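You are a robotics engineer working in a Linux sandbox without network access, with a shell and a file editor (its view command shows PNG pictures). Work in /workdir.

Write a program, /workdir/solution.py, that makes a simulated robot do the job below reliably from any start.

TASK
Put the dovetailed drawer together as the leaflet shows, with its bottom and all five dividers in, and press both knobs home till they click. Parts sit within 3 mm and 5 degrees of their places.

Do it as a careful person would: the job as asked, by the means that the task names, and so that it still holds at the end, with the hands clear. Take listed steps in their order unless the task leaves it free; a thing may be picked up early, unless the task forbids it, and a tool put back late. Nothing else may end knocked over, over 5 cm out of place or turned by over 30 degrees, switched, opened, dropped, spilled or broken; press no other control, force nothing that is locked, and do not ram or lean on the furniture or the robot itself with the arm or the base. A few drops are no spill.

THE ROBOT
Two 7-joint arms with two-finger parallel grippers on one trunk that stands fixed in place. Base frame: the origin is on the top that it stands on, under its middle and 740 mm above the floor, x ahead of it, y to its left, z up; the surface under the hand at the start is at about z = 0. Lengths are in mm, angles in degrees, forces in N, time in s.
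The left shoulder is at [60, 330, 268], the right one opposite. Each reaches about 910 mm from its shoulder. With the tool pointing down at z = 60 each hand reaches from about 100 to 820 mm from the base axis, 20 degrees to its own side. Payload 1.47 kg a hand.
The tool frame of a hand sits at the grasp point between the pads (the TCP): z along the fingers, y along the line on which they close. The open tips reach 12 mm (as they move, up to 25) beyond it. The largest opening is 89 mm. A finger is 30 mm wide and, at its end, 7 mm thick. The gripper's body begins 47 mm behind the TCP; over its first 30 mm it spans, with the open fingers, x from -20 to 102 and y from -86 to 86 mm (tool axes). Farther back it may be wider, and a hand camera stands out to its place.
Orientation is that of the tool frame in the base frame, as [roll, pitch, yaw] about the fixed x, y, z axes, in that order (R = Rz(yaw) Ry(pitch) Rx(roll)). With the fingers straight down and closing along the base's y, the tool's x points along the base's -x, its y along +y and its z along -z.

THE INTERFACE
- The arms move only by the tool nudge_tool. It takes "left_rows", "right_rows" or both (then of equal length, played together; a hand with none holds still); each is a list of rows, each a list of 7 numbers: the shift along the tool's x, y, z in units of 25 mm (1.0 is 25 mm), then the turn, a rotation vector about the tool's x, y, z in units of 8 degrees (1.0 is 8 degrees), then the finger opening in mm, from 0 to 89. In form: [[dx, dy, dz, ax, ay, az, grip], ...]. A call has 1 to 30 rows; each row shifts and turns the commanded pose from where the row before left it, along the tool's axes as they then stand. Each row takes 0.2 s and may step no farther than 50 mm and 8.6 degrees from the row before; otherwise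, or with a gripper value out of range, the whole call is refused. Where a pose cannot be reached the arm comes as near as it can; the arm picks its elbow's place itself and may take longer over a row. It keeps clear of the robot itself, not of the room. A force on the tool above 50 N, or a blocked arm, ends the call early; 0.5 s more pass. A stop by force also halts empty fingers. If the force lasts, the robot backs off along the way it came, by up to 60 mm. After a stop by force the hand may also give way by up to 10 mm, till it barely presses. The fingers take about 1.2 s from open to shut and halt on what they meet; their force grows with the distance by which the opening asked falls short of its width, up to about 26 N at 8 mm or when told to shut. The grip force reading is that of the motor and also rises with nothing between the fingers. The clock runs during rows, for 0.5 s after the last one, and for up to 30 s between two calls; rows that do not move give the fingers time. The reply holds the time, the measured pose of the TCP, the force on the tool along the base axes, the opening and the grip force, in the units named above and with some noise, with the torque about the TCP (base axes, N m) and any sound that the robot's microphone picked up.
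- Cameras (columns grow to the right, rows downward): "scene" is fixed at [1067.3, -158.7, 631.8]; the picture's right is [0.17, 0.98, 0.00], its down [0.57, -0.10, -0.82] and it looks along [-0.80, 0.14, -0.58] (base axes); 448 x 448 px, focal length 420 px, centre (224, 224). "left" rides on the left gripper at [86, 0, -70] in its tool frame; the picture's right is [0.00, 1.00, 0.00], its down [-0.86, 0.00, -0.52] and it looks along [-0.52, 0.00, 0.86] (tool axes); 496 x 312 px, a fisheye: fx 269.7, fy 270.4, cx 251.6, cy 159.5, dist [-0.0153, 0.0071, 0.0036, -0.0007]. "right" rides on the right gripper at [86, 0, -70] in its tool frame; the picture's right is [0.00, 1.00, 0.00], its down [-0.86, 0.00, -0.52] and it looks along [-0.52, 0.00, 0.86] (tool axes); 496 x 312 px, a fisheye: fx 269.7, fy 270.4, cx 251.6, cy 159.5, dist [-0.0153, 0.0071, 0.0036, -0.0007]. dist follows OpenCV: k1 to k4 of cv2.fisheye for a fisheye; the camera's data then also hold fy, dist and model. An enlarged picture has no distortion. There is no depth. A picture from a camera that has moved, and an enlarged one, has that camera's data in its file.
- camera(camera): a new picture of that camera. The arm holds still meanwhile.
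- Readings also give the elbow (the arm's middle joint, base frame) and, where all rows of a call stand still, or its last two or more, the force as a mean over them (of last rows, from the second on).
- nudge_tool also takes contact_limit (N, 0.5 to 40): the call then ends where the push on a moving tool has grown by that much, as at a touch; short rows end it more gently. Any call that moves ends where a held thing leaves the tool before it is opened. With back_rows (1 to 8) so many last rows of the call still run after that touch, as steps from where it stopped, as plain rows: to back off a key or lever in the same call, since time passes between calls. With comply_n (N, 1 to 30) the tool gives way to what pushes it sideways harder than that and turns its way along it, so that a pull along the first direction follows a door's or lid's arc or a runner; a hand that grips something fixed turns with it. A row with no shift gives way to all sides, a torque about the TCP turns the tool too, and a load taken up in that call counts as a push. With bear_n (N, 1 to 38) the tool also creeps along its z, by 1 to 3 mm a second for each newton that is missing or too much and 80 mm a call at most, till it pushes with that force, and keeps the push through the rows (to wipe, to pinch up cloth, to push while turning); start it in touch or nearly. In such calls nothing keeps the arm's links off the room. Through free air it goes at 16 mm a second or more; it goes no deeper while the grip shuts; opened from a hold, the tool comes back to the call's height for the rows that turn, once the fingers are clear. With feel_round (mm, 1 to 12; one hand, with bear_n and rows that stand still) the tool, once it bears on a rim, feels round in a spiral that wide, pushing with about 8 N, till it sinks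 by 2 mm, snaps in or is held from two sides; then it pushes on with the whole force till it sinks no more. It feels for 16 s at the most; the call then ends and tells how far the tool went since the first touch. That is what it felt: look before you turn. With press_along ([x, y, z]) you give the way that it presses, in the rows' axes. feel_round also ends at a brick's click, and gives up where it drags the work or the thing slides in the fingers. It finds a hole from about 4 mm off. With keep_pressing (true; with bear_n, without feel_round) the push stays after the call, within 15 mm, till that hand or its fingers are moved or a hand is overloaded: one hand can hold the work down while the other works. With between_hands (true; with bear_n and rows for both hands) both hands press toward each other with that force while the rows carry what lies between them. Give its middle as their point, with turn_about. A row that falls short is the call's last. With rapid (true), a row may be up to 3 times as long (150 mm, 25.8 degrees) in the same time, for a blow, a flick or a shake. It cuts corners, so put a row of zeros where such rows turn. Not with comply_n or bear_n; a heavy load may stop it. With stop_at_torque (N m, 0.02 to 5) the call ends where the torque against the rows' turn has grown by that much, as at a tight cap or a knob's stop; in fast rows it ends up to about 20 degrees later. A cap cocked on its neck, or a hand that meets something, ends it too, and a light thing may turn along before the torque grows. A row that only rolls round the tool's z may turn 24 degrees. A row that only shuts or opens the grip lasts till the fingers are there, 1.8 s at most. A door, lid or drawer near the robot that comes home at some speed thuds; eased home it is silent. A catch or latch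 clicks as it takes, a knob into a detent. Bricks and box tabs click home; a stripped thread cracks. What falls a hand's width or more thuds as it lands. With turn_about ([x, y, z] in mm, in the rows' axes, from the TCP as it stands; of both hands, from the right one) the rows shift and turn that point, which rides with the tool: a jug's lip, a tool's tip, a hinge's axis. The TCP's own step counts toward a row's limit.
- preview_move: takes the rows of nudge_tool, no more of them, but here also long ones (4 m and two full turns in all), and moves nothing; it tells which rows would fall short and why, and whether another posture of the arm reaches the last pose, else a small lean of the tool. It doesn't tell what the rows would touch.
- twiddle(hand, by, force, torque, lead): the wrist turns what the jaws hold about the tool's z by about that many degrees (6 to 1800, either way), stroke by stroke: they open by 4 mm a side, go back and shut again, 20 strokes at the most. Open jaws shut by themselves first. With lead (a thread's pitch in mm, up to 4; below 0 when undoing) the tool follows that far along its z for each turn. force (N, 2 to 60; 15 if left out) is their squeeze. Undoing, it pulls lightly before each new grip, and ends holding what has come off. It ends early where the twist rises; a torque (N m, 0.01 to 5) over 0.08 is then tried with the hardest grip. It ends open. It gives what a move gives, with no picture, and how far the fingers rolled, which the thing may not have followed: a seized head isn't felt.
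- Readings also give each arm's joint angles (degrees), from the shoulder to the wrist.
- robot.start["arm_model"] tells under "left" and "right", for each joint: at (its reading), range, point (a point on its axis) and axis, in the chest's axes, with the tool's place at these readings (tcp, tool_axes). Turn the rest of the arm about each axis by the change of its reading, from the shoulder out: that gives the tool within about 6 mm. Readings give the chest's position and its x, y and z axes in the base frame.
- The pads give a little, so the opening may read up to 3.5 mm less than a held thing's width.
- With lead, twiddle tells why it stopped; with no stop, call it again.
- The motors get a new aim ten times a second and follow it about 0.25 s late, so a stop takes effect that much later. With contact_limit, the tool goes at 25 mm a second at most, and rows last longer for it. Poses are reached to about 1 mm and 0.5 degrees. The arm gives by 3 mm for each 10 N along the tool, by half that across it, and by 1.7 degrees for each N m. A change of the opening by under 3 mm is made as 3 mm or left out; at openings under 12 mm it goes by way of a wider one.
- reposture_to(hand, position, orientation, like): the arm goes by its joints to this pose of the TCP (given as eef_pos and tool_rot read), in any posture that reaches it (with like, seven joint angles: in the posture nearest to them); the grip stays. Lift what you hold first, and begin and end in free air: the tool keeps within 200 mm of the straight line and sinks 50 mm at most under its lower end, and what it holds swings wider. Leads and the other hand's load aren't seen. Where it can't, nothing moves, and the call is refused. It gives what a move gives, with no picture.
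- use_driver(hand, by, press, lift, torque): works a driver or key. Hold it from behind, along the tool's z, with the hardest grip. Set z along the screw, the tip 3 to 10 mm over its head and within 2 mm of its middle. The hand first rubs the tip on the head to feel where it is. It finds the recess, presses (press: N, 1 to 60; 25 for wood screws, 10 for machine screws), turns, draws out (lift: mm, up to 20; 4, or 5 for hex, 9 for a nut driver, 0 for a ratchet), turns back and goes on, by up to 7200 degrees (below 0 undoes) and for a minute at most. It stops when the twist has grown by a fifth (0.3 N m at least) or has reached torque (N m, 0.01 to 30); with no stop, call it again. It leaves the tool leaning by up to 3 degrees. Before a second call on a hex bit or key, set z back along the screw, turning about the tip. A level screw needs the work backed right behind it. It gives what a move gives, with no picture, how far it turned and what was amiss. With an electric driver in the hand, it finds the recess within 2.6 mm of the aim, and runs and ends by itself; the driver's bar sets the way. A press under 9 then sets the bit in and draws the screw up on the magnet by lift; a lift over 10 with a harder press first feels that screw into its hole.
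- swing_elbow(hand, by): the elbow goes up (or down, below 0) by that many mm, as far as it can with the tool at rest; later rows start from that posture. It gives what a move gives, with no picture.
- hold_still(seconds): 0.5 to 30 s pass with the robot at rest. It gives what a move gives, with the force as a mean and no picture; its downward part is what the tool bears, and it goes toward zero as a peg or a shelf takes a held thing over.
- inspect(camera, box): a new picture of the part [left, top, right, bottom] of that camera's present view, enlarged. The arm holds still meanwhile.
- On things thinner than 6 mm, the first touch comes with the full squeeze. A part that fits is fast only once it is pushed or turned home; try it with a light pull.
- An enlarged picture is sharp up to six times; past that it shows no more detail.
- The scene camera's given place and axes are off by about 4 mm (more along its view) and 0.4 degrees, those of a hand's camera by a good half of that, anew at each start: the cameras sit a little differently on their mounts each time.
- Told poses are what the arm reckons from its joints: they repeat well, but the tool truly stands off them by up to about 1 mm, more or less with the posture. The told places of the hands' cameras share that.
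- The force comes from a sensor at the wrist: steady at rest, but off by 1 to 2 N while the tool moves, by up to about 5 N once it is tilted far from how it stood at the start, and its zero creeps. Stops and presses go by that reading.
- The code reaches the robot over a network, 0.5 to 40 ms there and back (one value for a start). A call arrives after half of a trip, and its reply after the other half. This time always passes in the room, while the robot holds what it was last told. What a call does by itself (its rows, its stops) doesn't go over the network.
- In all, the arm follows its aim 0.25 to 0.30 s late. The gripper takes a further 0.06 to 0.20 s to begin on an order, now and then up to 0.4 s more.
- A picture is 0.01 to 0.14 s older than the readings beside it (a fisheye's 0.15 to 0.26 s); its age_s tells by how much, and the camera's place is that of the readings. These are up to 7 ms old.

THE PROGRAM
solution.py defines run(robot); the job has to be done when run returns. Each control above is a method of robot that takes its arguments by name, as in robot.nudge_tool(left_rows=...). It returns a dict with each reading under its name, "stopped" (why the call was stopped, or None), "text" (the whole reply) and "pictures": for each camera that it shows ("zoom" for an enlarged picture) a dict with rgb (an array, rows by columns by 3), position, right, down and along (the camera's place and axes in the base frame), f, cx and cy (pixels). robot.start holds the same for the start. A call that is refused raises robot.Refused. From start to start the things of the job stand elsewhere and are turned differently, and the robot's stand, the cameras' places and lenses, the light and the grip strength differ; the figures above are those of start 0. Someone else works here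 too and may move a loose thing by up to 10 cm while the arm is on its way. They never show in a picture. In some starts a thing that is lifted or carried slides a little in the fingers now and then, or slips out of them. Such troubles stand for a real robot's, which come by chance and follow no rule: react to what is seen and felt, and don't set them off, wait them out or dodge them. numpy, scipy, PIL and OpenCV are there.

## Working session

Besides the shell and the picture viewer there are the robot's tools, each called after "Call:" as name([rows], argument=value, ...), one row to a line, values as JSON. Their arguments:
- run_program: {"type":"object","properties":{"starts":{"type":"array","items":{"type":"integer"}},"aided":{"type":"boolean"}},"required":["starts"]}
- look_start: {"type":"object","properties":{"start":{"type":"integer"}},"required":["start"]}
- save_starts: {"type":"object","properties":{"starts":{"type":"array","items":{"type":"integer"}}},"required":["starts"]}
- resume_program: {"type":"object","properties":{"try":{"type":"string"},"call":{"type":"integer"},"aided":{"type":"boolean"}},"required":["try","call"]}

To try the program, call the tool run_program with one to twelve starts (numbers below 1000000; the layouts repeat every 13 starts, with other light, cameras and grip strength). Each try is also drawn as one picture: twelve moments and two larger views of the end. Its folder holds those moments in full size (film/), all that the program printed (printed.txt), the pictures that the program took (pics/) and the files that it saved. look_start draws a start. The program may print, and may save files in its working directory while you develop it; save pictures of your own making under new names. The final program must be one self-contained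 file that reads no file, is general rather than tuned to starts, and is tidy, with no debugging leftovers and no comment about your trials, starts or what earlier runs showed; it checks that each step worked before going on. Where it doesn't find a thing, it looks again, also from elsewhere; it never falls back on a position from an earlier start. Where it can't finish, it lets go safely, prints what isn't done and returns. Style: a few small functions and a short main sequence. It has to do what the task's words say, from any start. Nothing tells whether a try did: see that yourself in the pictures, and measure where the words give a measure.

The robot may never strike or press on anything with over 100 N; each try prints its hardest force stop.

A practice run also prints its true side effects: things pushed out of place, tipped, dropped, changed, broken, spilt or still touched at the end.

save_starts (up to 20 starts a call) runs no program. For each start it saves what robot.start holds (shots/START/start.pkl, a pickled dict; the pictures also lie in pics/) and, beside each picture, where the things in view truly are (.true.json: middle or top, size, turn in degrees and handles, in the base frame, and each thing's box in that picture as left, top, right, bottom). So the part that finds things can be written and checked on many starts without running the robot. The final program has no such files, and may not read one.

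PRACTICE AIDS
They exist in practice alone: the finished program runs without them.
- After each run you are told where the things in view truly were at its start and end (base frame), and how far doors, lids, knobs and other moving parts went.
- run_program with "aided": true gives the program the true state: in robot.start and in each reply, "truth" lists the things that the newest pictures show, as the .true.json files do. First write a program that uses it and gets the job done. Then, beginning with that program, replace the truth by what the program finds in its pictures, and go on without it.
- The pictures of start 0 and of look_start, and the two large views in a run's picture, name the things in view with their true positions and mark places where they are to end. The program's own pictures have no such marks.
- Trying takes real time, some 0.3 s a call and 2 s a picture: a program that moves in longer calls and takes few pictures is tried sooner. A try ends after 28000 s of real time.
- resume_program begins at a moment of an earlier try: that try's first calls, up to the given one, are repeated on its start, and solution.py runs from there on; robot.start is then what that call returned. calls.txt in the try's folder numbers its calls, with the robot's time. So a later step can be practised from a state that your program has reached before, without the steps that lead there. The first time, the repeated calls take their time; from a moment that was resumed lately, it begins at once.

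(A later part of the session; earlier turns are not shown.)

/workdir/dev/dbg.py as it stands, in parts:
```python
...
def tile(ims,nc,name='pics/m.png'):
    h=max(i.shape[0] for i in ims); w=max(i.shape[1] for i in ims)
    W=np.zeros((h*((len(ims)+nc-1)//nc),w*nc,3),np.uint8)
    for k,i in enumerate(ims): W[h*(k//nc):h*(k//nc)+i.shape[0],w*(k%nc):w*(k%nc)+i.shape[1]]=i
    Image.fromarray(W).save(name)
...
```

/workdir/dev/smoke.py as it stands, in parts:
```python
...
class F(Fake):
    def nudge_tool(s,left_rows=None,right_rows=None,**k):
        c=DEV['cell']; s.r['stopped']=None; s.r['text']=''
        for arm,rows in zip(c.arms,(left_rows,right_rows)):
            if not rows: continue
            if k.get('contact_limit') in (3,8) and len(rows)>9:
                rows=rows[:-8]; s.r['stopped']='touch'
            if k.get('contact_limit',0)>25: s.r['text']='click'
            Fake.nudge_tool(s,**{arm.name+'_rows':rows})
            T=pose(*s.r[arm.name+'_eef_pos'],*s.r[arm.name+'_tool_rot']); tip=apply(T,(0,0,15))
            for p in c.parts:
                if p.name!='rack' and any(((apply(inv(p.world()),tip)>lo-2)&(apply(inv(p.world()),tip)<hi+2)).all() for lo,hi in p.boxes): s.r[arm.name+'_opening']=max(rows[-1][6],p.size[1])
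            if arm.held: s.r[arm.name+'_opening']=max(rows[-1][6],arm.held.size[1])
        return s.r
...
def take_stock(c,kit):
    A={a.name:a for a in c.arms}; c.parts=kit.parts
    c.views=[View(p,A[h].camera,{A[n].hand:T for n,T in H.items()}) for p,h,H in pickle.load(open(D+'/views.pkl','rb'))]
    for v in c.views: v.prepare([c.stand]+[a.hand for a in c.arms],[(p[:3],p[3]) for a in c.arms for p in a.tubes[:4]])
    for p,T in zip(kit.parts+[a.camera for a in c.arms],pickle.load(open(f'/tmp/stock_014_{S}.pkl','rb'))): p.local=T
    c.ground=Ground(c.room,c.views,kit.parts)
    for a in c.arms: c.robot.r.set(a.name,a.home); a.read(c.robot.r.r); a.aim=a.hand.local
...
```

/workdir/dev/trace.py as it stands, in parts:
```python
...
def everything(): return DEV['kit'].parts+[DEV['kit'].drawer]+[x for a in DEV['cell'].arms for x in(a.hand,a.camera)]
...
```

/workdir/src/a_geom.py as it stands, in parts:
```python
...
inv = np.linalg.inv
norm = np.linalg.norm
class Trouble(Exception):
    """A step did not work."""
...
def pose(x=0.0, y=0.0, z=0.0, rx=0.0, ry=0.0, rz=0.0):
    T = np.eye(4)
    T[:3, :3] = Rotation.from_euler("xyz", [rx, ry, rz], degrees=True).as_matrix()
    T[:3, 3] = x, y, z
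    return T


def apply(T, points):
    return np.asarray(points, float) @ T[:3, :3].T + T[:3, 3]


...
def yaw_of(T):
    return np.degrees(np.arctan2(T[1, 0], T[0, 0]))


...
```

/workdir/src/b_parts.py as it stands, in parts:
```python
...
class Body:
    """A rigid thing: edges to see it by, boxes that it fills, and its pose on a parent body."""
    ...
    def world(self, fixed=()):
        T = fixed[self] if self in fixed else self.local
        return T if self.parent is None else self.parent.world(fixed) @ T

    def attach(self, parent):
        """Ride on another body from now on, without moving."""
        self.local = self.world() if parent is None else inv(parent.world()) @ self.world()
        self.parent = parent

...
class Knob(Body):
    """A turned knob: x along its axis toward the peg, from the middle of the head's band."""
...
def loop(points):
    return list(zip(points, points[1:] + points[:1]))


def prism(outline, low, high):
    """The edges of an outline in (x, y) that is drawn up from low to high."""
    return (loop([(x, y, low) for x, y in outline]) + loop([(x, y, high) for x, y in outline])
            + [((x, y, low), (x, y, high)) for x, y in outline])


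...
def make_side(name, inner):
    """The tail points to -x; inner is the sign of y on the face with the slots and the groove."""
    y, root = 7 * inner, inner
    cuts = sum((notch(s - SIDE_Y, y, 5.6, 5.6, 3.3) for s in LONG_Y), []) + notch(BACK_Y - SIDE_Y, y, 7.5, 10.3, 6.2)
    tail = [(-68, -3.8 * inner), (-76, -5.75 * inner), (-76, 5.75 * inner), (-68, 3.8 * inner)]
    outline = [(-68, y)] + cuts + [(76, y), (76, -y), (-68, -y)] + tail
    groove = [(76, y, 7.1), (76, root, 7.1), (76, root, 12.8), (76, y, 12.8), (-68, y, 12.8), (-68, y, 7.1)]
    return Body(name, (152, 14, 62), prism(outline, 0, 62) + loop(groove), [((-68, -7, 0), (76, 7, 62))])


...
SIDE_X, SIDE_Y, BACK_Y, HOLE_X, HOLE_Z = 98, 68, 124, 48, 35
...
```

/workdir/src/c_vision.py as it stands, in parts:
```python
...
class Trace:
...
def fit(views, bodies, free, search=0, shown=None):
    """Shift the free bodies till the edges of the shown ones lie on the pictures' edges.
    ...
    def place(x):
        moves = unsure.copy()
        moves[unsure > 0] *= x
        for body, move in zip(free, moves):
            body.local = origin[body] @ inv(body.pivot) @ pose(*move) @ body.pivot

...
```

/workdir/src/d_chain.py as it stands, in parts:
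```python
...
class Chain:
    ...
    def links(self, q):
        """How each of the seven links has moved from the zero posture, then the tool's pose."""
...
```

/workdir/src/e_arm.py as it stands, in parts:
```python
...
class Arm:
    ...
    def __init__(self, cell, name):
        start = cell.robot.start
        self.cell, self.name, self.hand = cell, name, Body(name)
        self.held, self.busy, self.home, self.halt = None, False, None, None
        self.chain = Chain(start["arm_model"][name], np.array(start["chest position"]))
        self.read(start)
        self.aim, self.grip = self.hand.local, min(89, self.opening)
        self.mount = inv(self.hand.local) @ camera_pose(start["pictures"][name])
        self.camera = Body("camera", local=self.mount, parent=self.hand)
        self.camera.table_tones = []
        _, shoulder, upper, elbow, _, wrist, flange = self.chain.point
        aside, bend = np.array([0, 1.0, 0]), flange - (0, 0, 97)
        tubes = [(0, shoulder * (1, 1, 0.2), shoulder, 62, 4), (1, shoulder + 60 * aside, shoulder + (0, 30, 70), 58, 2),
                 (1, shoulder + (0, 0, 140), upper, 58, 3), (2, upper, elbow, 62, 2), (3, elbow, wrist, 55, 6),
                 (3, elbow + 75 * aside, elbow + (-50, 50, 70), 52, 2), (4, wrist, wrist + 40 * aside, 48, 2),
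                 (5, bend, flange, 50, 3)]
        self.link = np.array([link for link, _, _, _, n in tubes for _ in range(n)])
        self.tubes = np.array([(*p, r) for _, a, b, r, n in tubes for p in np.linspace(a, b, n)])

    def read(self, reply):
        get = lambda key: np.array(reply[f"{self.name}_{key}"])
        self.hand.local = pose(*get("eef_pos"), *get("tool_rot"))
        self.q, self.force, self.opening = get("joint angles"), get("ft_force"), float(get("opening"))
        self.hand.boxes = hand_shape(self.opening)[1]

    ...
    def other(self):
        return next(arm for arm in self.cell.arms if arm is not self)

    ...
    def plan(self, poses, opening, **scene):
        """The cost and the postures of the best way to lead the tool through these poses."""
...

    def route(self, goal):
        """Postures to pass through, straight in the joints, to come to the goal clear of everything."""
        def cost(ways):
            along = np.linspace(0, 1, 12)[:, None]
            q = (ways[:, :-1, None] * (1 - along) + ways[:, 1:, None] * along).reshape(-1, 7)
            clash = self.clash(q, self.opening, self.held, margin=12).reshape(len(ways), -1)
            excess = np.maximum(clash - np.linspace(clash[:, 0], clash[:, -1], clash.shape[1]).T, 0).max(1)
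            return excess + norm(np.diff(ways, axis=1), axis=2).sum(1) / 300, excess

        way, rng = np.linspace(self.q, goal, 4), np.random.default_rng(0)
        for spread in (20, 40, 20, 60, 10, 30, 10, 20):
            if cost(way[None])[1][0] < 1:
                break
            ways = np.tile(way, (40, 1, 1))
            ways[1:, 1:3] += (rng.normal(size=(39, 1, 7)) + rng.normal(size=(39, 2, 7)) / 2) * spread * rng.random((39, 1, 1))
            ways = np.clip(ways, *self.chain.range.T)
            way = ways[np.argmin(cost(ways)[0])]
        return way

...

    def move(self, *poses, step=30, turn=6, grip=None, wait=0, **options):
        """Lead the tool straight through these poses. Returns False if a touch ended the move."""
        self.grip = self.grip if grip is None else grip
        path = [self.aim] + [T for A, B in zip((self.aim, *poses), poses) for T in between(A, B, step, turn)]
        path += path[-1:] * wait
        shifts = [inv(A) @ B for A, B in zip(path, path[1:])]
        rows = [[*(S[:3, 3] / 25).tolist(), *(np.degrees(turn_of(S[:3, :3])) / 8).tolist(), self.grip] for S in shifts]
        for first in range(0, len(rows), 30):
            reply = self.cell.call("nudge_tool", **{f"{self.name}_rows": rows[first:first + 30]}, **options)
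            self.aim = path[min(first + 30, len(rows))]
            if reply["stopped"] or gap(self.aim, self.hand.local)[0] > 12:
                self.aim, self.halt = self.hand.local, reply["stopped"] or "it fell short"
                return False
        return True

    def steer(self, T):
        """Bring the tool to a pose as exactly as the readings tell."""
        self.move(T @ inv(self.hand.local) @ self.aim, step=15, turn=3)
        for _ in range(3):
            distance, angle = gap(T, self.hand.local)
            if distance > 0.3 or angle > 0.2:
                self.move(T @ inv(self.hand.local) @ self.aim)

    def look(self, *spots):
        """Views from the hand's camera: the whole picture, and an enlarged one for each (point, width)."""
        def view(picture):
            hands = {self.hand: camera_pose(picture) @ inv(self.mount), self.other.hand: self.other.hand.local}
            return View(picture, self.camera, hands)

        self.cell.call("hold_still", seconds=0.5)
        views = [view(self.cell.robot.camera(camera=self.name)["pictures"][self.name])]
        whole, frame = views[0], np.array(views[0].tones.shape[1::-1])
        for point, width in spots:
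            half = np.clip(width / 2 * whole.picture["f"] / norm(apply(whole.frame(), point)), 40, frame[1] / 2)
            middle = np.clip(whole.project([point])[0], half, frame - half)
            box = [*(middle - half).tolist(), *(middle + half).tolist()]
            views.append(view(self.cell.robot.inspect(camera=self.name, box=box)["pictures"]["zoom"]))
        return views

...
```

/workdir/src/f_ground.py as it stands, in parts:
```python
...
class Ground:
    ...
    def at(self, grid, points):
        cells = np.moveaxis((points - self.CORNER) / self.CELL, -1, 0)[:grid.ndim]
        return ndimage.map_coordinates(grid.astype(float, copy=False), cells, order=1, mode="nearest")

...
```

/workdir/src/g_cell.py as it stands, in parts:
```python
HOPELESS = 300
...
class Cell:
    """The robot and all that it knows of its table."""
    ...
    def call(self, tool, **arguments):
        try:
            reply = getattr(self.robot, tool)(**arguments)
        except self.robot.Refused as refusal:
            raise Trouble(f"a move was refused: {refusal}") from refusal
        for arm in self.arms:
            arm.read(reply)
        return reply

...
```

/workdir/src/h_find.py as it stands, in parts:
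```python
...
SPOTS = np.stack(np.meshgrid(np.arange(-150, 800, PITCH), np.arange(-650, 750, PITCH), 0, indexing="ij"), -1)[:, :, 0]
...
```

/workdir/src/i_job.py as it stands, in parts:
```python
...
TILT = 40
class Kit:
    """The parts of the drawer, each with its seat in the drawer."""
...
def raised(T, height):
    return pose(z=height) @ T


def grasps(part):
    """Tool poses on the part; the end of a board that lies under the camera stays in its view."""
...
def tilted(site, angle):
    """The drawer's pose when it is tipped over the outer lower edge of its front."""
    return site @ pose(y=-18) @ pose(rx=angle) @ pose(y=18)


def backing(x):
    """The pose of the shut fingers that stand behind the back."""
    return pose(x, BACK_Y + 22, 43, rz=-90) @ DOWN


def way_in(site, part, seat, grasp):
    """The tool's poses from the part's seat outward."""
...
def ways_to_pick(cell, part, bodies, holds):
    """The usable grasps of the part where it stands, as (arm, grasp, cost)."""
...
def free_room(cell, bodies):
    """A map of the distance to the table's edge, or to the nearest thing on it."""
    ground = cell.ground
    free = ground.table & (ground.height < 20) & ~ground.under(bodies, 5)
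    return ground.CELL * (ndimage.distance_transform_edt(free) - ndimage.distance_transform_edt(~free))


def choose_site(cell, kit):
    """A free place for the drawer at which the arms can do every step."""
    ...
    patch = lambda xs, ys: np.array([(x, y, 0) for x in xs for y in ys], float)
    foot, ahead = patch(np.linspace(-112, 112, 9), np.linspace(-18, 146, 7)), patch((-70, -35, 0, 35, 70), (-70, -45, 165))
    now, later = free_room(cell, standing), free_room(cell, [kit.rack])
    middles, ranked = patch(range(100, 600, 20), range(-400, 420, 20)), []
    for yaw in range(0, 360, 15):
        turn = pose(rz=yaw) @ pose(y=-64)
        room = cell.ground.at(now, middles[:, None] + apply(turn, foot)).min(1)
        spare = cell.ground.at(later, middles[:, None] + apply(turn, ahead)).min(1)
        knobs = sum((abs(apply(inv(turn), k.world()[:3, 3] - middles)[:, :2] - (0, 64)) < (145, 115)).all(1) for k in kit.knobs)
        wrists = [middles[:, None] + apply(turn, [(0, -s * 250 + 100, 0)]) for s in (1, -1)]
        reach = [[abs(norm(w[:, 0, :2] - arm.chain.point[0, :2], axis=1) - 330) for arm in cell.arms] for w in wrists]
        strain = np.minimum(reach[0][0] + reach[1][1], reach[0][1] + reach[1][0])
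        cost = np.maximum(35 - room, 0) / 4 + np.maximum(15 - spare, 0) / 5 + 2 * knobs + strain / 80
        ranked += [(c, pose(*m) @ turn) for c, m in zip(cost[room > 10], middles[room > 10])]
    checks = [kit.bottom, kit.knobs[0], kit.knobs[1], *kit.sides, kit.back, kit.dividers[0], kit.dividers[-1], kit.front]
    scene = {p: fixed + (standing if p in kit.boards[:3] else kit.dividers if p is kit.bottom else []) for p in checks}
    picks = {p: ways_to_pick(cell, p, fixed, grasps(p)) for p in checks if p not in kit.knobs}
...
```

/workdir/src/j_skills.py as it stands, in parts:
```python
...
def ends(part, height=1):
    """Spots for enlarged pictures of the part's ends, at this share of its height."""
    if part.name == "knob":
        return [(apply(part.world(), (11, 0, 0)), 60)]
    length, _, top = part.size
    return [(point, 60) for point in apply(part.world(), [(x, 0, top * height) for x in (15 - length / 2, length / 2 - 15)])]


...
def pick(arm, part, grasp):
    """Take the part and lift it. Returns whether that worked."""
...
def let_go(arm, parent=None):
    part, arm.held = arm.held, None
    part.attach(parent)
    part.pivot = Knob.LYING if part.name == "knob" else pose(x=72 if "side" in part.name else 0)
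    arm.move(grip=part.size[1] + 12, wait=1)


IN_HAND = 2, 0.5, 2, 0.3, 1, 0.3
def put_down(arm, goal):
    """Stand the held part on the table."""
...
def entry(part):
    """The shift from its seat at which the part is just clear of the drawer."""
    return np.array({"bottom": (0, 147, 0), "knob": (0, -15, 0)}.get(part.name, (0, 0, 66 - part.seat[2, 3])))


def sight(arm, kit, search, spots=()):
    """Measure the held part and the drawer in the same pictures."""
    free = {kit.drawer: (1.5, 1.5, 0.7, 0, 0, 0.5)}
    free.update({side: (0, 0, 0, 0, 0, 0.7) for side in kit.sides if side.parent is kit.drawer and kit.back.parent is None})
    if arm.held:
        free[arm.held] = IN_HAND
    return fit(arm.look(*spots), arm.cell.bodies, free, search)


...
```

```bash
cd /workdir && python3 - <<'E'
p='src/e_arm.py'; s=open(p).read()
a=s.index('    def route('); b=s.index('    def move(')
s=s[:a]+'''    def route(self, goal, attempt):
        """Postures to pass through, straight in the joints, to come to the goal clear of everything."""
        def cost(ways):
            along = np.linspace(0, 1, 12)[:, None]
            q = (ways[:, :-1, None] * (1 - along) + ways[:, 1:, None] * along).reshape(-1, 7)
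            clash = self.clash(q, self.opening, self.held, margin=12).reshape(len(ways), -1)
            excess = np.maximum(clash - np.linspace(clash[:, 0], clash[:, -1], clash.shape[1]).T, 0).max(1)
            strain = self.chain.strain(q).reshape(len(ways), -1).mean(1)
            return excess + strain + norm(np.diff(ways, axis=1), axis=2).sum(1) / 150, excess

        way, rng = np.linspace(self.q, goal, 4), np.random.default_rng(attempt)
        way[1:3] += rng.normal(size=7) * 6 * attempt
        for spread in (15, 30, 20, 50, 10, 30, 10, 20):
            if cost(way[None])[1][0] < 2:
                break
            ways = np.tile(way, (40, 1, 1))
            ways[1:, 1:3] += (rng.normal(size=(39, 1, 7)) + rng.normal(size=(39, 2, 7)) / 2) * spread * rng.random((39, 1, 1))
            ways = np.clip(ways, *self.chain.range.T)
            way = ways[np.argmin(cost(ways)[0])]
        return way[[0, -1]] if np.allclose(way, np.linspace(self.q, goal, 4)) else way

    def swing(self, goal):
        """Go by the joints to a posture; where the robot refuses a leg, try another route in shorter legs."""
        for attempt in range(5):
            way, leg = self.route(goal, attempt), 30 if attempt else 70
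            if all(self.take_posture(q) for a, b in zip(way, way[1:])
                   for q in np.linspace(a, b, int(abs(b - a).max() // leg) + 2)[1:]):
                return
        raise Trouble(f"the {self.name} arm is refused its way")

    def take_posture(self, q):
        T = self.chain.links(q[None])[0, 7]
        angles = Rotation.from_matrix(T[:3, :3]).as_euler("xyz", degrees=True)
        try:
            reply = self.cell.call("reposture_to", hand=self.name, position=T[:3, 3].tolist(),
                                   orientation=angles.tolist(), like=q.tolist())
        except self.cell.robot.Refused:
            return False
        self.aim = self.hand.local if reply["stopped"] else T
        if reply["stopped"]:
            raise Trouble(f"the {self.name} arm was stopped: {reply['stopped']}")
        return True

'''+s[b:]
a=s.index('    def steer('); b=s.index('    def look(')
s=s[:a]+'''    def steer(self, T, point=(0, 0, 0), along=(0, 0, 1)):
        """Go to a pose, till a point of the tool is on the line through its place. Returns the offset of the aim."""
        offset = np.zeros(3)
        for _ in range(6):
            self.move(pose(*offset) @ T, step=15, turn=3)
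            miss = apply(T, point) - apply(self.hand.local, point)
            if norm(np.cross(miss, along)) < 0.4:
                break
            offset = np.clip(offset + 0.7 * miss, -1.5, 1.5)
        return self.aim @ inv(T)

'''+s[b:]
s=s.replace('''            self.aim = path[min(first + 30, len(rows))]
''','''            self.aim, self.heard = path[min(first + 30, len(rows))], self.heard + reply["text"]
''').replace("self.held, self.busy, self.home, self.halt = None, False, None, None","self.held, self.busy, self.home, self.halt, self.heard = None, False, None, None, \"\"")
open(p,'w').write(s)
p='src/g_cell.py'; s=open(p).read()
s=s.replace('''        try:
            reply = getattr(self.robot, tool)(**arguments)
        except self.robot.Refused as refusal:
            raise Trouble(f"a move was refused: {refusal}") from refusal
''','''        reply = getattr(self.robot, tool)(**arguments)
''')
open(p,'w').write(s)
p='src/b_parts.py'; s=open(p).read()
s=s.replace('''    return Body(name, (152, 14, 62), prism(outline, 0, 62) + loop(groove), [((-68, -7, 0), (76, 7, 62))])
''','''    side = Body(name, (152, 14, 62), prism(outline, 0, 62) + loop(groove), [((-68, -7, 0), (76, 7, 62)), ((-76, -4.5, 0), (-68, 4.5, 62))])
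    return side
''').replace('''    side = Body(name, (152''','''    return Body(name, (152''').replace('''    return side
''','')
open(p,'w').write(s)
p='src/i_job.py'; s=open(p).read()
s=s.replace("- (0, 64)) < (145, 115))","- (0, 45)) < (145, 135))")
open(p,'w').write(s)
p='src/j_skills.py'; s=open(p).read()
s=s.replace('''pose(x=72 if "side" in part.name else 0)''','''pose(72, 0, -10) if "side" in part.name and parent else np.eye(4)''')
a=s.index('def sight(')
s=s[:a]+'''def guide(kit, part, y):
    """The drawer's pose as it counts for the part at this distance from the front: the sides may splay or sag."""
    if part in kit.sides + kit.knobs:
        return kit.drawer.world()
    frames, y = [side.world() @ inv(side.seat) for side in kit.sides], np.clip(y, 0, 144)
    a, b = (apply(T, (x, y, 10)) for T, x in zip(frames, (-SIDE_X, SIDE_X)))
    T = pose(*(a + b) / 2)
    T[:3, :3] = Rotation.align_vectors([b - a, frames[0][:3, 1] + frames[1][:3, 1]], np.eye(3)[:2], (np.inf, 1))[0].as_matrix()
    return T @ pose(0, -y, -10)


def sight(arm, kit, search, spots=(), loose=()):
    """Measure the held part and the drawer in the same pictures."""
    tipped = kit.drawer.parent is not None
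    free = {kit.drawer: (1.5, 1.5, 1.5, 0.7, 0.4, 0.5) if tipped else (1.5, 1.5, 0.7, 0, 0, 0.5)}
    for side in kit.sides:
        if side.parent is kit.drawer:
            free[side] = (0, 0, 0.7, 0.3, 1, 0.7) if tipped else (0, 0, 0, 0, 0, 0.2 if kit.back.parent is kit.drawer else 0.7)
    free.update({part: (0.5, 0.5, 2, 0, 1, 0.3) for part in loose})
    if arm.held:
        free[arm.held] = IN_HAND
    return fit(arm.look(*spots), arm.cell.bodies, free, search)


class Insertion:
    """The line along which the held part goes into its seat; places on it count in mm before the seat."""

    def __init__(self, arm, kit, seat):
        self.arm, self.kit, self.seat, self.part = arm, kit, seat, arm.held
        self.start = norm(entry(self.part))
        self.out, self.offset = entry(self.part) / self.start, np.eye(4)

    def tool(self, before):
        T = pose(*self.out * before) @ self.seat
        return guide(self.kit, self.part, T[1, 3]) @ T @ inv(self.part.local)

    def left(self):
        return (inv(guide(self.kit, self.part, self.seat[1, 3])) @ self.part.world() - self.seat)[:3, 3] @ self.out

    def line_up(self):
        """Stand the part just before the entry, by what the hand's camera sees of both."""
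        lead = apply(self.part.local, (29, 0, 0) if self.part.name == "knob" else (0, 0, 0))
        for search in (4, 0, 0):
            sight(self.arm, self.kit, search, ends(self.part, 0))
            T = self.tool(self.start)
            change = norm(apply(T, lead) - apply(self.arm.hand.local, lead))
            self.offset = self.arm.steer(T, lead, self.kit.drawer.world()[:3, :3] @ self.out)
            if change < 1.5 and not search:
                break

    def go(self, before, step, limit=None):
        options = {"contact_limit": limit} if limit else {}
        return self.arm.move(self.offset @ self.tool(before), step=step, **options)


def insert(arm, kit, seat):
    """Slide the held part into its seat."""
    way = Insertion(arm, kit, seat)
    way.go(way.start + 12, 30)
    for attempt in range(5):
        way.line_up()
        if way.go(way.start - 12, 1, 4) and way.go(7, 3, 10):
            way.go(-10, 1, 8)
        print("LEFT", way.part.name, attempt, round(way.left(), 1), arm.force)
        if way.left() < 2.5:
            return
        way.go(way.start, 4)
    raise Trouble(f"the {way.part.name} does not go in")


def release(arm, kit, seat):
    part = arm.held
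    let_go(arm, kit.drawer)
    part.local = inv(kit.drawer.world()) @ guide(kit, part, seat[1, 3]) @ seat


def fetch(cell, kit, part, site):
    """Pick the part with an arm and a grasp that can bring it to its seat."""
    for _ in range(4):
        bodies = [b for b in cell.bodies if b is not part]
        picks = ways_to_pick(cell, part, bodies, grasps(part)[:1 if part.name == "knob" else 2])
        cost, arm, grasp, seat, aid = options(cell, kit, site, part, bodies, picks)[0]
        if cost > 30 and part.name == "knob":
            relay(cell, kit, part, site)
        elif cost > HOPELESS:
            raise Trouble(f"no arm can bring the {part.name} to its place")
        elif pick(arm, part, grasp):
            return arm, seat, aid
    raise Trouble(f"the {part.name} could not be picked up")


def relay(cell, kit, knob, site):
    """Lay a knob at a free spot from which it can be taken to its hole."""
    ghost = Body("site", boxes=[((-116, -75, 0), (116, 150, 62))], local=site)
    bodies, upright = [b for b in cell.bodies if b is not knob], grasps(knob)[0]
    user = options(cell, kit, site, knob, [cell.stand, cell.top], [(arm, upright, 0) for arm in cell.arms])[0][1]
    spots = cell.ground.SPOTS[::4, ::4].reshape(-1, 3)
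    room = cell.ground.at(free_room(cell, [p for p in cell.parts if p is not knob] + [ghost]), spots)
    order = np.argsort(np.maximum(60 - room, 0) * 10 + norm(spots - (380, 0.4 * user.chain.point[0, 1], 0), axis=1))
    picks = sorted(ways_to_pick(cell, knob, bodies, grasps(knob)), key=lambda p: p[2])[:3]
    best = HOPELESS, None, None, None
    for goal in (pose(*s, rz=yaw_of(site) + 90 + yaw) @ Knob.LYING for s in spots[order[:8]] for yaw in (0, 60, -60)):
        cost = lambda arm, grasp: arm.plan([goal @ grasp, raised(goal @ grasp, 130)], 37, bodies=bodies + [ghost], other_q=arm.other.home)[0]
        if best[0] > 5 + min((p[2] for p in picks), default=HOPELESS) and (later := cost(user, upright)) < 10:
            best = min([best] + [(later + now + cost(arm, grasp), arm, grasp, goal) for arm, grasp, now in picks], key=lambda b: b[0])
    _, arm, grasp, goal = best
    if arm is None:
        raise Trouble("a knob lies where no arm can take it")
    if pick(arm, knob, grasp):
        put_down(arm, goal)


def stand_front(cell, kit, site):
    for knob in kit.knobs:
        if (abs(apply(inv(site), knob.world()[:3, 3])[:2] - (0, 45)) < (145, 135)).all():
            relay(cell, kit, knob, site)
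    arm, seat, _ = fetch(cell, kit, kit.front, site)
    put_down(arm, site @ seat)
    kit.drawer.local = kit.front.world() @ inv(seat)
    kit.front.attach(kit.drawer)


def drop_in(cell, kit, part):
    site = kit.drawer.world()
    arm, seat, _ = fetch(cell, kit, part, site)
    cell.go(arm, way_in(site, part, seat, inv(part.local)), part.size[1] + 6)
    sight(arm, kit, 6)
    insert(arm, kit, seat)
    release(arm, kit, seat)
    arm.move(raised(arm.aim, 130))
    sight(arm, kit, 4, ends(part), [part])


def slide_in_bottom(cell, kit):
    site, part = kit.drawer.world(), kit.bottom
    arm, seat, aid = fetch(cell, kit, part, site)
    holder, grasp = arm.other, inv(site) @ aid[1]
    way = way_in(site, part, seat, inv(part.local))
    cell.go(arm, way, 12)
    arm.busy = holder.busy = True
    holder.move(grip=36, wait=1)
    cell.go(holder, aid, 36)
    sight(holder, kit, 5)
    site = kit.drawer.world()
    holder.move(raised(site @ grasp, 40))
    holder.move(site @ grasp, step=4, contact_limit=5)
    offset = holder.steer(site @ grasp)
    holder.move(grip=0, wait=1)
    kit.drawer.attach(holder.hand)
    arc = [offset @ tilted(site, angle) @ grasp for angle in range(0, TILT + 1, 2)]
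    holder.move(*arc)
    level = [side.local for side in kit.sides]
    for side in kit.sides:
        side.local = side.local @ inv(side.pivot) @ pose(ry=2) @ side.pivot
    for search in (6, 3):
        sight(arm, kit, search, [(apply(side.world(), (76, 0, 25)), 80) for side in kit.sides])
    arm.move(way[1])
    insert(arm, kit, seat)
    release(arm, kit, seat)
    arm.move(*way[1:])
    holder.move(*arc[::-1])
    kit.drawer.attach(None)
    kit.drawer.local, part.local = pose(*kit.drawer.local[:2, 3], rz=yaw_of(kit.drawer.local)), seat
    for side in kit.sides:
        side.local = side.seat
    holder.move(grip=36, wait=1)
    holder.move(raised(holder.aim, 130))
    arm.busy = holder.busy = False
    sight(holder, kit, 5)


def press_knob(cell, kit, knob):
    site = kit.drawer.world()
    arm, seat, aid = fetch(cell, kit, knob, site)
    way, backer = way_in(site, knob, seat, inv(knob.local)), arm.other
    cell.go(arm, way, 25)
    arm.busy = backer.busy = True
    backer.move(grip=0, wait=1)
    cell.go(backer, aid, 0)
    sight(backer, kit, 5)
    T = kit.drawer.world() @ backing(seat[0, 3])
    backer.move(raised(T, 60) @ pose(x=4))
    backer.move(T @ pose(x=4), step=4, contact_limit=5)
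    backer.steer(T)
    sight(arm, kit, 5, ends(knob))
    line = Insertion(arm, kit, seat)
    line.go(25, 20)
    line.line_up()
    for before in np.arange(14, -14, -1.0):
        line.go(before, 1)
        print("KNOB", before, round(line.left(), 1), site[:3, :3].T @ arm.force, site[:3, :3].T @ backer.force)
        if norm(arm.force) > 36:
            break
    line.go(0, 3)
    sight(arm, kit, 4, ends(knob))
    release(arm, kit, seat)
    arm.move(*way[1:])
    backer.move(T @ pose(x=4), raised(T, 130))
    arm.busy = backer.busy = False
    sight(arm, kit, 4, ends(knob))


def run(robot):
    cell, kit = Cell(robot), Kit()
    take_stock(cell, kit)
    stand_front(cell, kit, choose_site(cell, kit))
    for side in kit.sides:
        drop_in(cell, kit, side)
    slide_in_bottom(cell, kit)
    for part in [kit.back] + kit.dividers:
        drop_in(cell, kit, part)
    for knob in kit.knobs:
        press_knob(cell, kit, knob)
'''
open(p,'w').write(s)
E
sed -i "s/if k.get('contact_limit') in (3,8) and len(rows)>9:/if k.get('contact_limit') in (3,8) and len(rows)>10:/; s/rows=rows\[:-8\]/rows=rows[:-9]/" dev/smoke.py
python3 build.py trace && for s in 35 34 32; do time python3 dev/smoke.py $s; grep -E ">> (relay|pick.*knob)" /tmp/smoke/log.txt; done
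```

```text
calls 607 t 0.0
454 0s >> pick right knob
530 0s >> pick right knob
calls 655 t 0.0
460 0s >> pick right knob
535 0s >> relay knob
535 0s >> pick left knob
567 0s >> pick right knob
calls 646 t 0.0
451 0s >> pick left knob
533 0s >> relay knob
533 0s >> pick right knob
566 0s >> pick left knob
real	0m14.069s
user	0m13.687s
sys	0m0.279s

real	0m22.680s
user	0m21.939s
sys	0m0.713s

real	0m21.529s
user	0m21.350s
sys	0m0.168s
```

Call:
run_program(starts=[9,26,34], aided=true)

```text
start 9: the program ran to its end; ended at 531 s after 532 calls; force stops 0; side effects: dr back is still touched; picture: runs/018_start9/film.png
truly, at the start (base frame, mm): oak drawer front middle [179.0, -53.0, 31.0], turned -67.0 degrees; left drawer side middle [314.0, -213.0, 31.0], turned -78.0 degrees; right drawer side middle [368.0, -271.0, 31.0], turned -85.0 degrees; drawer back middle [330.0, -378.0, 25.0], turned 6.0 degrees; plywood drawer bottom middle [426.0, 214.0, 84.0], turned -80.0 degrees; long divider middle [358.0, 202.0, 32.0], turned -80.0 degrees; long divider middle [393.0, 208.0, 32.0], turned -80.0 degrees; short divider middle [252.0, 183.0, 32.0], turned -80.0 degrees; short divider middle [287.0, 189.0, 32.0], turned -80.0 degrees; short divider middle [322.0, 196.0, 32.0], turned -80.0 degrees; walnut knob middle [275.0, 30.0, 10.0], turned -97.0 degrees; walnut knob middle [365.0, 60.0, 10.0], turned -161.0 degrees; dovetailed drawer leaflet middle [581.0, -94.0, 133.0], turned -88.0 degrees; divider rack middle [340.0, 199.0, 13.0], turned -80.0 degrees; cup hinge middle [395.0, 397.0, 38.0], turned -99.0 degrees; knob block middle [185.0, -270.0, 8.0], turned -90.0 degrees
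truly, at the end (base frame, mm): oak drawer front middle [350.0, -145.0, 32.0], turned 14.0 degrees; left drawer side middle [236.0, -94.0, 44.0], turned 13.0 degrees; right drawer side middle [427.0, -48.0, 52.0], turned 14.0 degrees; drawer back middle [318.0, -19.0, 92.0], turned -166.0 degrees; plywood drawer bottom middle [291.0, -20.0, 16.0], turned -40.0 degrees; long divider middle [358.0, 202.0, 32.0], turned -80.0 degrees; long divider middle [394.0, 208.0, 32.0], turned -80.0 degrees; short divider middle [252.0, 183.0, 32.0], turned -80.0 degrees; short divider middle [287.0, 189.0, 32.0], turned -80.0 degrees; short divider middle [323.0, 196.0, 32.0], turned -80.0 degrees; walnut knob middle [282.0, 47.0, 11.0], turned 178.0 degrees; walnut knob middle [366.0, 57.0, 10.0], turned -113.0 degrees; divider rack middle [340.0, 199.0, 13.0], turned -80.0 degrees; dovetailed drawer leaflet middle [581.0, -94.0, 133.0], turned -88.0 degrees; knob block middle [185.0, -270.0, 8.0], turned -90.0 degrees; cup hinge middle [315.0, 397.0, 38.0], turned -78.0 degrees
truly, parts that move: way bar (green end pushed in: it drives in; red: o slides from -5 (shut) to 5 (open) mm: 5 at the start, 5 to 5 on the way, 5 at the end
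REFUSED reposture_to it found no way there; nothing moved
ENDED 532 Trouble('the back does not go in')
calls 532 t 531.2

start 26: the program ran to its end; ended at 197 s after 138 calls; force stops 0; side effects: none; picture: runs/018_start26/film.png
truly, at the start (base frame, mm): oak drawer front middle [326.0, -101.0, 31.0], turned 8.0 degrees; left drawer side middle [407.0, 84.0, 31.0], turned -6.0 degrees; right drawer side middle [541.0, 60.0, 31.0], turned -15.0 degrees; drawer back middle [611.0, 104.0, 25.0], turned 95.0 degrees; plywood drawer bottom middle [117.0, 170.0, 84.0], turned 23.0 degrees; long divider middle [144.0, 107.0, 32.0], turned 23.0 degrees; long divider middle [130.0, 140.0, 32.0], turned 23.0 degrees; short divider middle [187.0, 8.0, 32.0], turned 23.0 degrees; short divider middle [172.0, 41.0, 32.0], turned 23.0 degrees; short divider middle [158.0, 74.0, 32.0], turned 23.0 degrees; walnut knob middle [536.0, -174.0, 10.0], turned -55.0 degrees; walnut knob middle [261.0, -191.0, 10.0], turned -16.0 degrees; knob block middle [520.0, -65.0, 8.0], turned 0.0 degrees; dovetailed drawer leaflet middle [399.0, 346.0, 133.0], turned -1.0 degrees; divider rack middle [151.0, 91.0, 13.0], turned 23.0 degrees
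truly, at the end (base frame, mm): oak drawer front middle [331.0, -124.0, 9.0], turned 3.0 degrees; left drawer side middle [407.0, 84.0, 31.0], turned -6.0 degrees; right drawer side middle [541.0, 60.0, 31.0], turned -15.0 degrees; drawer back middle [611.0, 104.0, 25.0], turned 95.0 degrees; plywood drawer bottom middle [117.0, 170.0, 84.0], turned 23.0 degrees; long divider middle [144.0, 107.0, 32.0], turned 23.0 degrees; long divider middle [130.0, 140.0, 32.0], turned 23.0 degrees; short divider middle [187.0, 8.0, 32.0], turned 23.0 degrees; short divider middle [172.0, 41.0, 32.0], turned 23.0 degrees; short divider middle [158.0, 74.0, 32.0], turned 23.0 degrees; walnut knob middle [536.0, -174.0, 10.0], turned -55.0 degrees; walnut knob middle [345.0, 110.0, 10.0], turned -38.0 degrees
ENDED 138 Trouble('no arm can bring the front to its place')
calls 138 t 196.6

start 34: the program ran to its end; ended at 347 s after 318 calls; force stops 0; side effects: dr front is still touched; dr bottom is still touched; picture: runs/018_start34/film.png
truly, at the start (base frame, mm): oak drawer front middle [292.0, 240.0, 31.0], turned 38.0 degrees; left drawer side middle [239.0, 344.0, 31.0], turned 71.0 degrees; right drawer side middle [340.0, 490.0, 31.0], turned 35.0 degrees; drawer back middle [399.0, 526.0, 25.0], turned 143.0 degrees; plywood drawer bottom middle [12.0, 185.0, 84.0], turned 52.0 degrees; long divider middle [66.0, 142.0, 32.0], turned 52.0 degrees; long divider middle [38.0, 164.0, 32.0], turned 52.0 degrees; short divider middle [151.0, 75.0, 32.0], turned 52.0 degrees; short divider middle [123.0, 97.0, 32.0], turned 52.0 degrees; short divider middle [94.0, 120.0, 32.0], turned 52.0 degrees; walnut knob middle [175.0, 271.0, 10.0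], turned -129.0 degrees; walnut knob middle [127.0, 424.0, 10.0], turned 33.0 degrees; knob block middle [414.0, 392.0, 8.0], turned 45.0 degrees; dovetailed drawer leaflet middle [46.0, 582.0, 133.0], turned 42.0 degrees
truly, at the end (base frame, mm): oak drawer front middle [360.0, 42.0, 30.0], turned -1.0 degrees; left drawer side middle [263.0, 106.0, 75.0], turned -1.0 degrees; right drawer side middle [459.0, 103.0, 75.0], turned -1.0 degrees; drawer back middle [399.0, 526.0, 25.0], turned 143.0 degrees; plywood drawer bottom middle [387.0, 236.0, 151.0], turned -179.0 degrees; long divider middle [66.0, 142.0, 32.0], turned 52.0 degrees; long divider middle [38.0, 164.0, 32.0], turned 52.0 degrees; short divider middle [151.0, 75.0, 32.0], turned 52.0 degrees; short divider middle [123.0, 97.0, 32.0], turned 52.0 degrees; short divider middle [94.0, 120.0, 32.0], turned 52.0 degrees; walnut knob middle [173.0, 273.0, 10.0], turned -177.0 degrees; walnut knob middle [127.0, 424.0, 10.0], turned 33.0 degrees; knob block middle [414.0, 392.0, 8.0], turned 45.0 degrees; divider rack middle [80.0, 131.0, 13.0], turned 52.0 degrees; hinge cover middle [-47.0, -90.0, 5.0], turned 40.0 degrees; dovetailed drawer leaflet middle [46.0, 582.0, 133.0], turned 42.0 degrees
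REFUSED reposture_to it found no way there; nothing moved
REFUSED reposture_to it found no way there; nothing moved
ENDED 318 Trouble('the bottom does not go in')
calls 318 t 347.3
```

```bash
cd /workdir; cat > dev/lg.sh <<'E'
#!/bin/bash
# lg.sh run from to [pattern] : log lines between two call numbers, shortened
awk -v a=$2 -v b=$3 '$1+0>=a && $1+0<=b' /workdir/runs/$1/log.txt | grep -E "${4:-.}" | sed -E 's/the force on the tool changed by as much as was asked.*/TOUCH/; s/ limNone//; s/ +/ /g; s/\[ /[/g; s/ views;/v/; s/moved //g; s/stopped in row/@/' | cut -c1-${W:-210}
E
chmod +x dev/lg.sh; echo "== 26"; dev/lg.sh 018_start26 95 140 | grep -v repos | tail -32; echo "== 9"; grep -E ">>|LEFT|REFUSED" runs/018_start9/log.txt; echo "== 34";  grep -E ">>|LEFT|REFUSED" runs/018_start34/log.txt
```

```text
== 26
105 168s nudge l n5 pos [342. 117.3 156.7] rot [180. -0.5 -74.9] F [-0.2 0. 0. ] M [-0.01, -0.02, 0.02] o 37.2 
108 169s FIT#3 2v knob: [0.4 1.9 0.2 0. 0. -0.4];
108 169s knob 0.92 err [-0.2 -0.4 0.1] yaw -37.4 tilt 75
108 169s << put_down left 
108 169s << relay knob 
108 169s >> pick left front
109 171s nudge l n1 pos [342.2 117.1 156.8] rot [180. -0.5 -74.9] F [-0.3 -0.2 0. ] M [0.02, -0.04, 0.03] o 37.2 
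112 175s nudge l n1 pos [325.8 -100.6 185.8] rot [179.8 0. 8.3] F [-0.3 -0.3 0. ] M [0.03, -0.03, 0.03] o 37.2 
116 176s FIT#4 3v front: [0. -0.2 0.8 0. 0. -0.2];
116 176s front 1.00 err [0.1 -0.1 0.8] yaw 0.0 tilt 90
117 178s nudge l n4 pos [326. -101.7 93.1] rot [179.8 0.1 8.2] F [-0.6 0.2 0.2] M [-0.04, -0.09, 0.02] o 37.2 
121 179s FIT#5 3v front: [-0.4 -0.2 0.2 0. 0. 0. ];
121 179s front 0.99 err [-0.4 -0.3 1. ] yaw 0.1 tilt 90
122 180s nudge l n1 pos [325.7 -101.1 86.9] rot [179.8 0. 8.3] F [0. 0.3 0.3] M [-0.05, 0.01, 0.03] o 37.2 
123 182s nudge l n8 lim5 pos [325.7 -101.5 57. ] rot [179.8 0.1 8.3] F [-0.1 0.2 -0.1] M [-0.05, -0.01, 0.03] o 37.2 
124 183s nudge l n1 pos [325.9 -101.7 57.4] rot [179.8 0. 8.3] F [-0.2 0.1 0. ] M [-0.03, -0.03, 0.03] o 37.2 
125 184s nudge l n1 pos [325.8 -101.7 57.4] rot [179.8 0. 8.3] F [0. 0.2 0.2] M [-0.04, 0.01, 0.03] o 37.2 
126 184s nudge l n1 pos [325.2 -100.8 56.3] rot [179.8 0. 8.3] F [-0.3 -0.3 0.3] M [0.04, -0.04, 0.03] o 37.2 
127 185s nudge l n1 pos [325.9 -101.6 57.7] rot [179.8 0. 8.3] F [-0.3 -0.3 0.4] M [0.04, -0.04, 0.03] o 37.2 
128 187s nudge l n1 pos [325.8 -101.6 57.6] rot [179.8 0. 8.2] F [-0.6 0. 0.4] M [0.0, 0.05, -0.02] o 18.0 
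129 188s nudge l n4 pos [325.7 -101.2 82.6] rot [179.8 0. 8.3] F [-0.5 -0.1 -1.5] M [0.0, -0.07, 0.03] o 18.0 
130 189s nudge l n4 pos [326.2 -101.3 187.4] rot [179.7 0. 8.3] F [-0.2 0. 0.2] M [-0.01, -0.02, 0.03] o 0.0 @ 4 (left hand): the held thing left the tool; the commanded pose is now the measured one ['stopped i
130 189s << pick left front False
130 189s >> pick left front
131 191s nudge l n1 pos [326.3 -101.3 187.3] rot [179.8 0. 8.3] F [-0.2 -0.2 0.1] M [0.02, -0.02, 0.03] o 36.0 
133 194s nudge l n5 pos [325.8 -101.2 445.7] rot [179.8 0. 8.3] F [-0.4 -0.1 -0.3] M [0.0, -0.05, 0.03] o 36.0 
137 195s FIT#6 3v front: [-0. -3. 0.1 -0. 0. 2.4];
137 195s front 0.17 err [-2.9 24.6 411.2] yaw 2.9 tilt 180
138 197s nudge l n5 pos [325.5 -101.3 508.3] rot [179.6 0. 8.3] F [-0.7 0. 0.2] M [-0.01, -0.09, 0.03] o 36.0 ['left hand out of reach, approached as far as the arm can: row 3 (row 3: the arm is stretched; shor
138 197s << pick left front False
138 197s ENDED 138 Trouble('no arm can bring the front to its place')
138 197s Traceback (most recent call last):
== 9
0 0s >> take_stock
87 120s >> choose_site
87 120s >> stand_front
87 120s >> pick left front
107 170s >> put_down left
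120 181s >> drop_in left side
120 181s >> pick right left side
143 204s >> insert right
167 227s LEFT left side 0 -1.4 [ 0.1 -0.3  0.5]
173 231s >> drop_in right side
173 231s >> pick right right side
196 252s >> insert right
213 270s LEFT right side 0 -1.0 [0.3 0.  1. ]
219 274s >> slide_in_bottom
219 274s >> pick left bottom
250 306s REFUSED reposture_to it found no way there; nothing moved
276 337s >> insert left
303 354s LEFT bottom 0 142.0 [0.3 0.2 0.2]
330 372s LEFT bottom 1 136.7 [ 0.4  0.6 -0.1]
351 387s LEFT bottom 2 136.2 [0.2 0.9 0.1]
370 412s LEFT bottom 3 0.9 [3.5 2.4 1.9]
377 426s >> drop_in back
377 426s >> pick right back
407 455s >> insert right
439 476s LEFT back 0 55.7 [0.4 1.7 0. ]
466 491s LEFT back 1 54.3 [0.5 0.4 1.2]
492 506s LEFT back 2 53.8 [0.  0.1 0.4]
516 520s LEFT back 3 54.2 [0.1 0.1 0.6]
531 530s LEFT back 4 45.1 [ 0.3 -0.3 -1.1]
    log('>>',name,*tag); r=f(*a,**k); log('<<',name,*tag,r if isinstance(r,(bool,np.bool_)) else ''); return r
    log('>>',name,*tag); r=f(*a,**k); log('<<',name,*tag,r if isinstance(r,(bool,np.bool_)) else ''); return r
== 34
0 0s >> take_stock
62 86s >> choose_site
62 86s >> stand_front
62 86s >> pick left front
83 138s >> put_down left
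96 150s >> drop_in left side
96 150s >> pick left left side
120 176s REFUSED reposture_to it found no way there; nothing moved
122 177s REFUSED reposture_to it found no way there; nothing moved
130 187s >> insert left
144 203s LEFT left side 0 -0.1 [0.  0.1 0.6]
150 206s >> drop_in right side
150 206s >> pick left right side
171 226s >> insert left
185 241s LEFT right side 0 0.0 [0.  0.8 0.4]
191 244s >> slide_in_bottom
191 244s >> pick left bottom
232 289s >> insert left
249 300s LEFT bottom 0 143.0 [ 0.3 -0.3  1.2]
265 311s LEFT bottom 1 142.1 [0.3 0.2 1.5]
283 323s LEFT bottom 2 141.1 [-0.1 -0.5  1.4]
298 333s LEFT bottom 3 141.6 [-0.1 -0.3  1.7]
317 346s LEFT bottom 4 141.6 [-0.2 -0.2  1.2]
    log('>>',name,*tag); r=f(*a,**k); log('<<',name,*tag,r if isinstance(r,(bool,np.bool_)) else ''); return r
    log('>>',name,*tag); r=f(*a,**k); log('<<',name,*tag,r if isinstance(r,(bool,np.bool_)) else ''); return r
```

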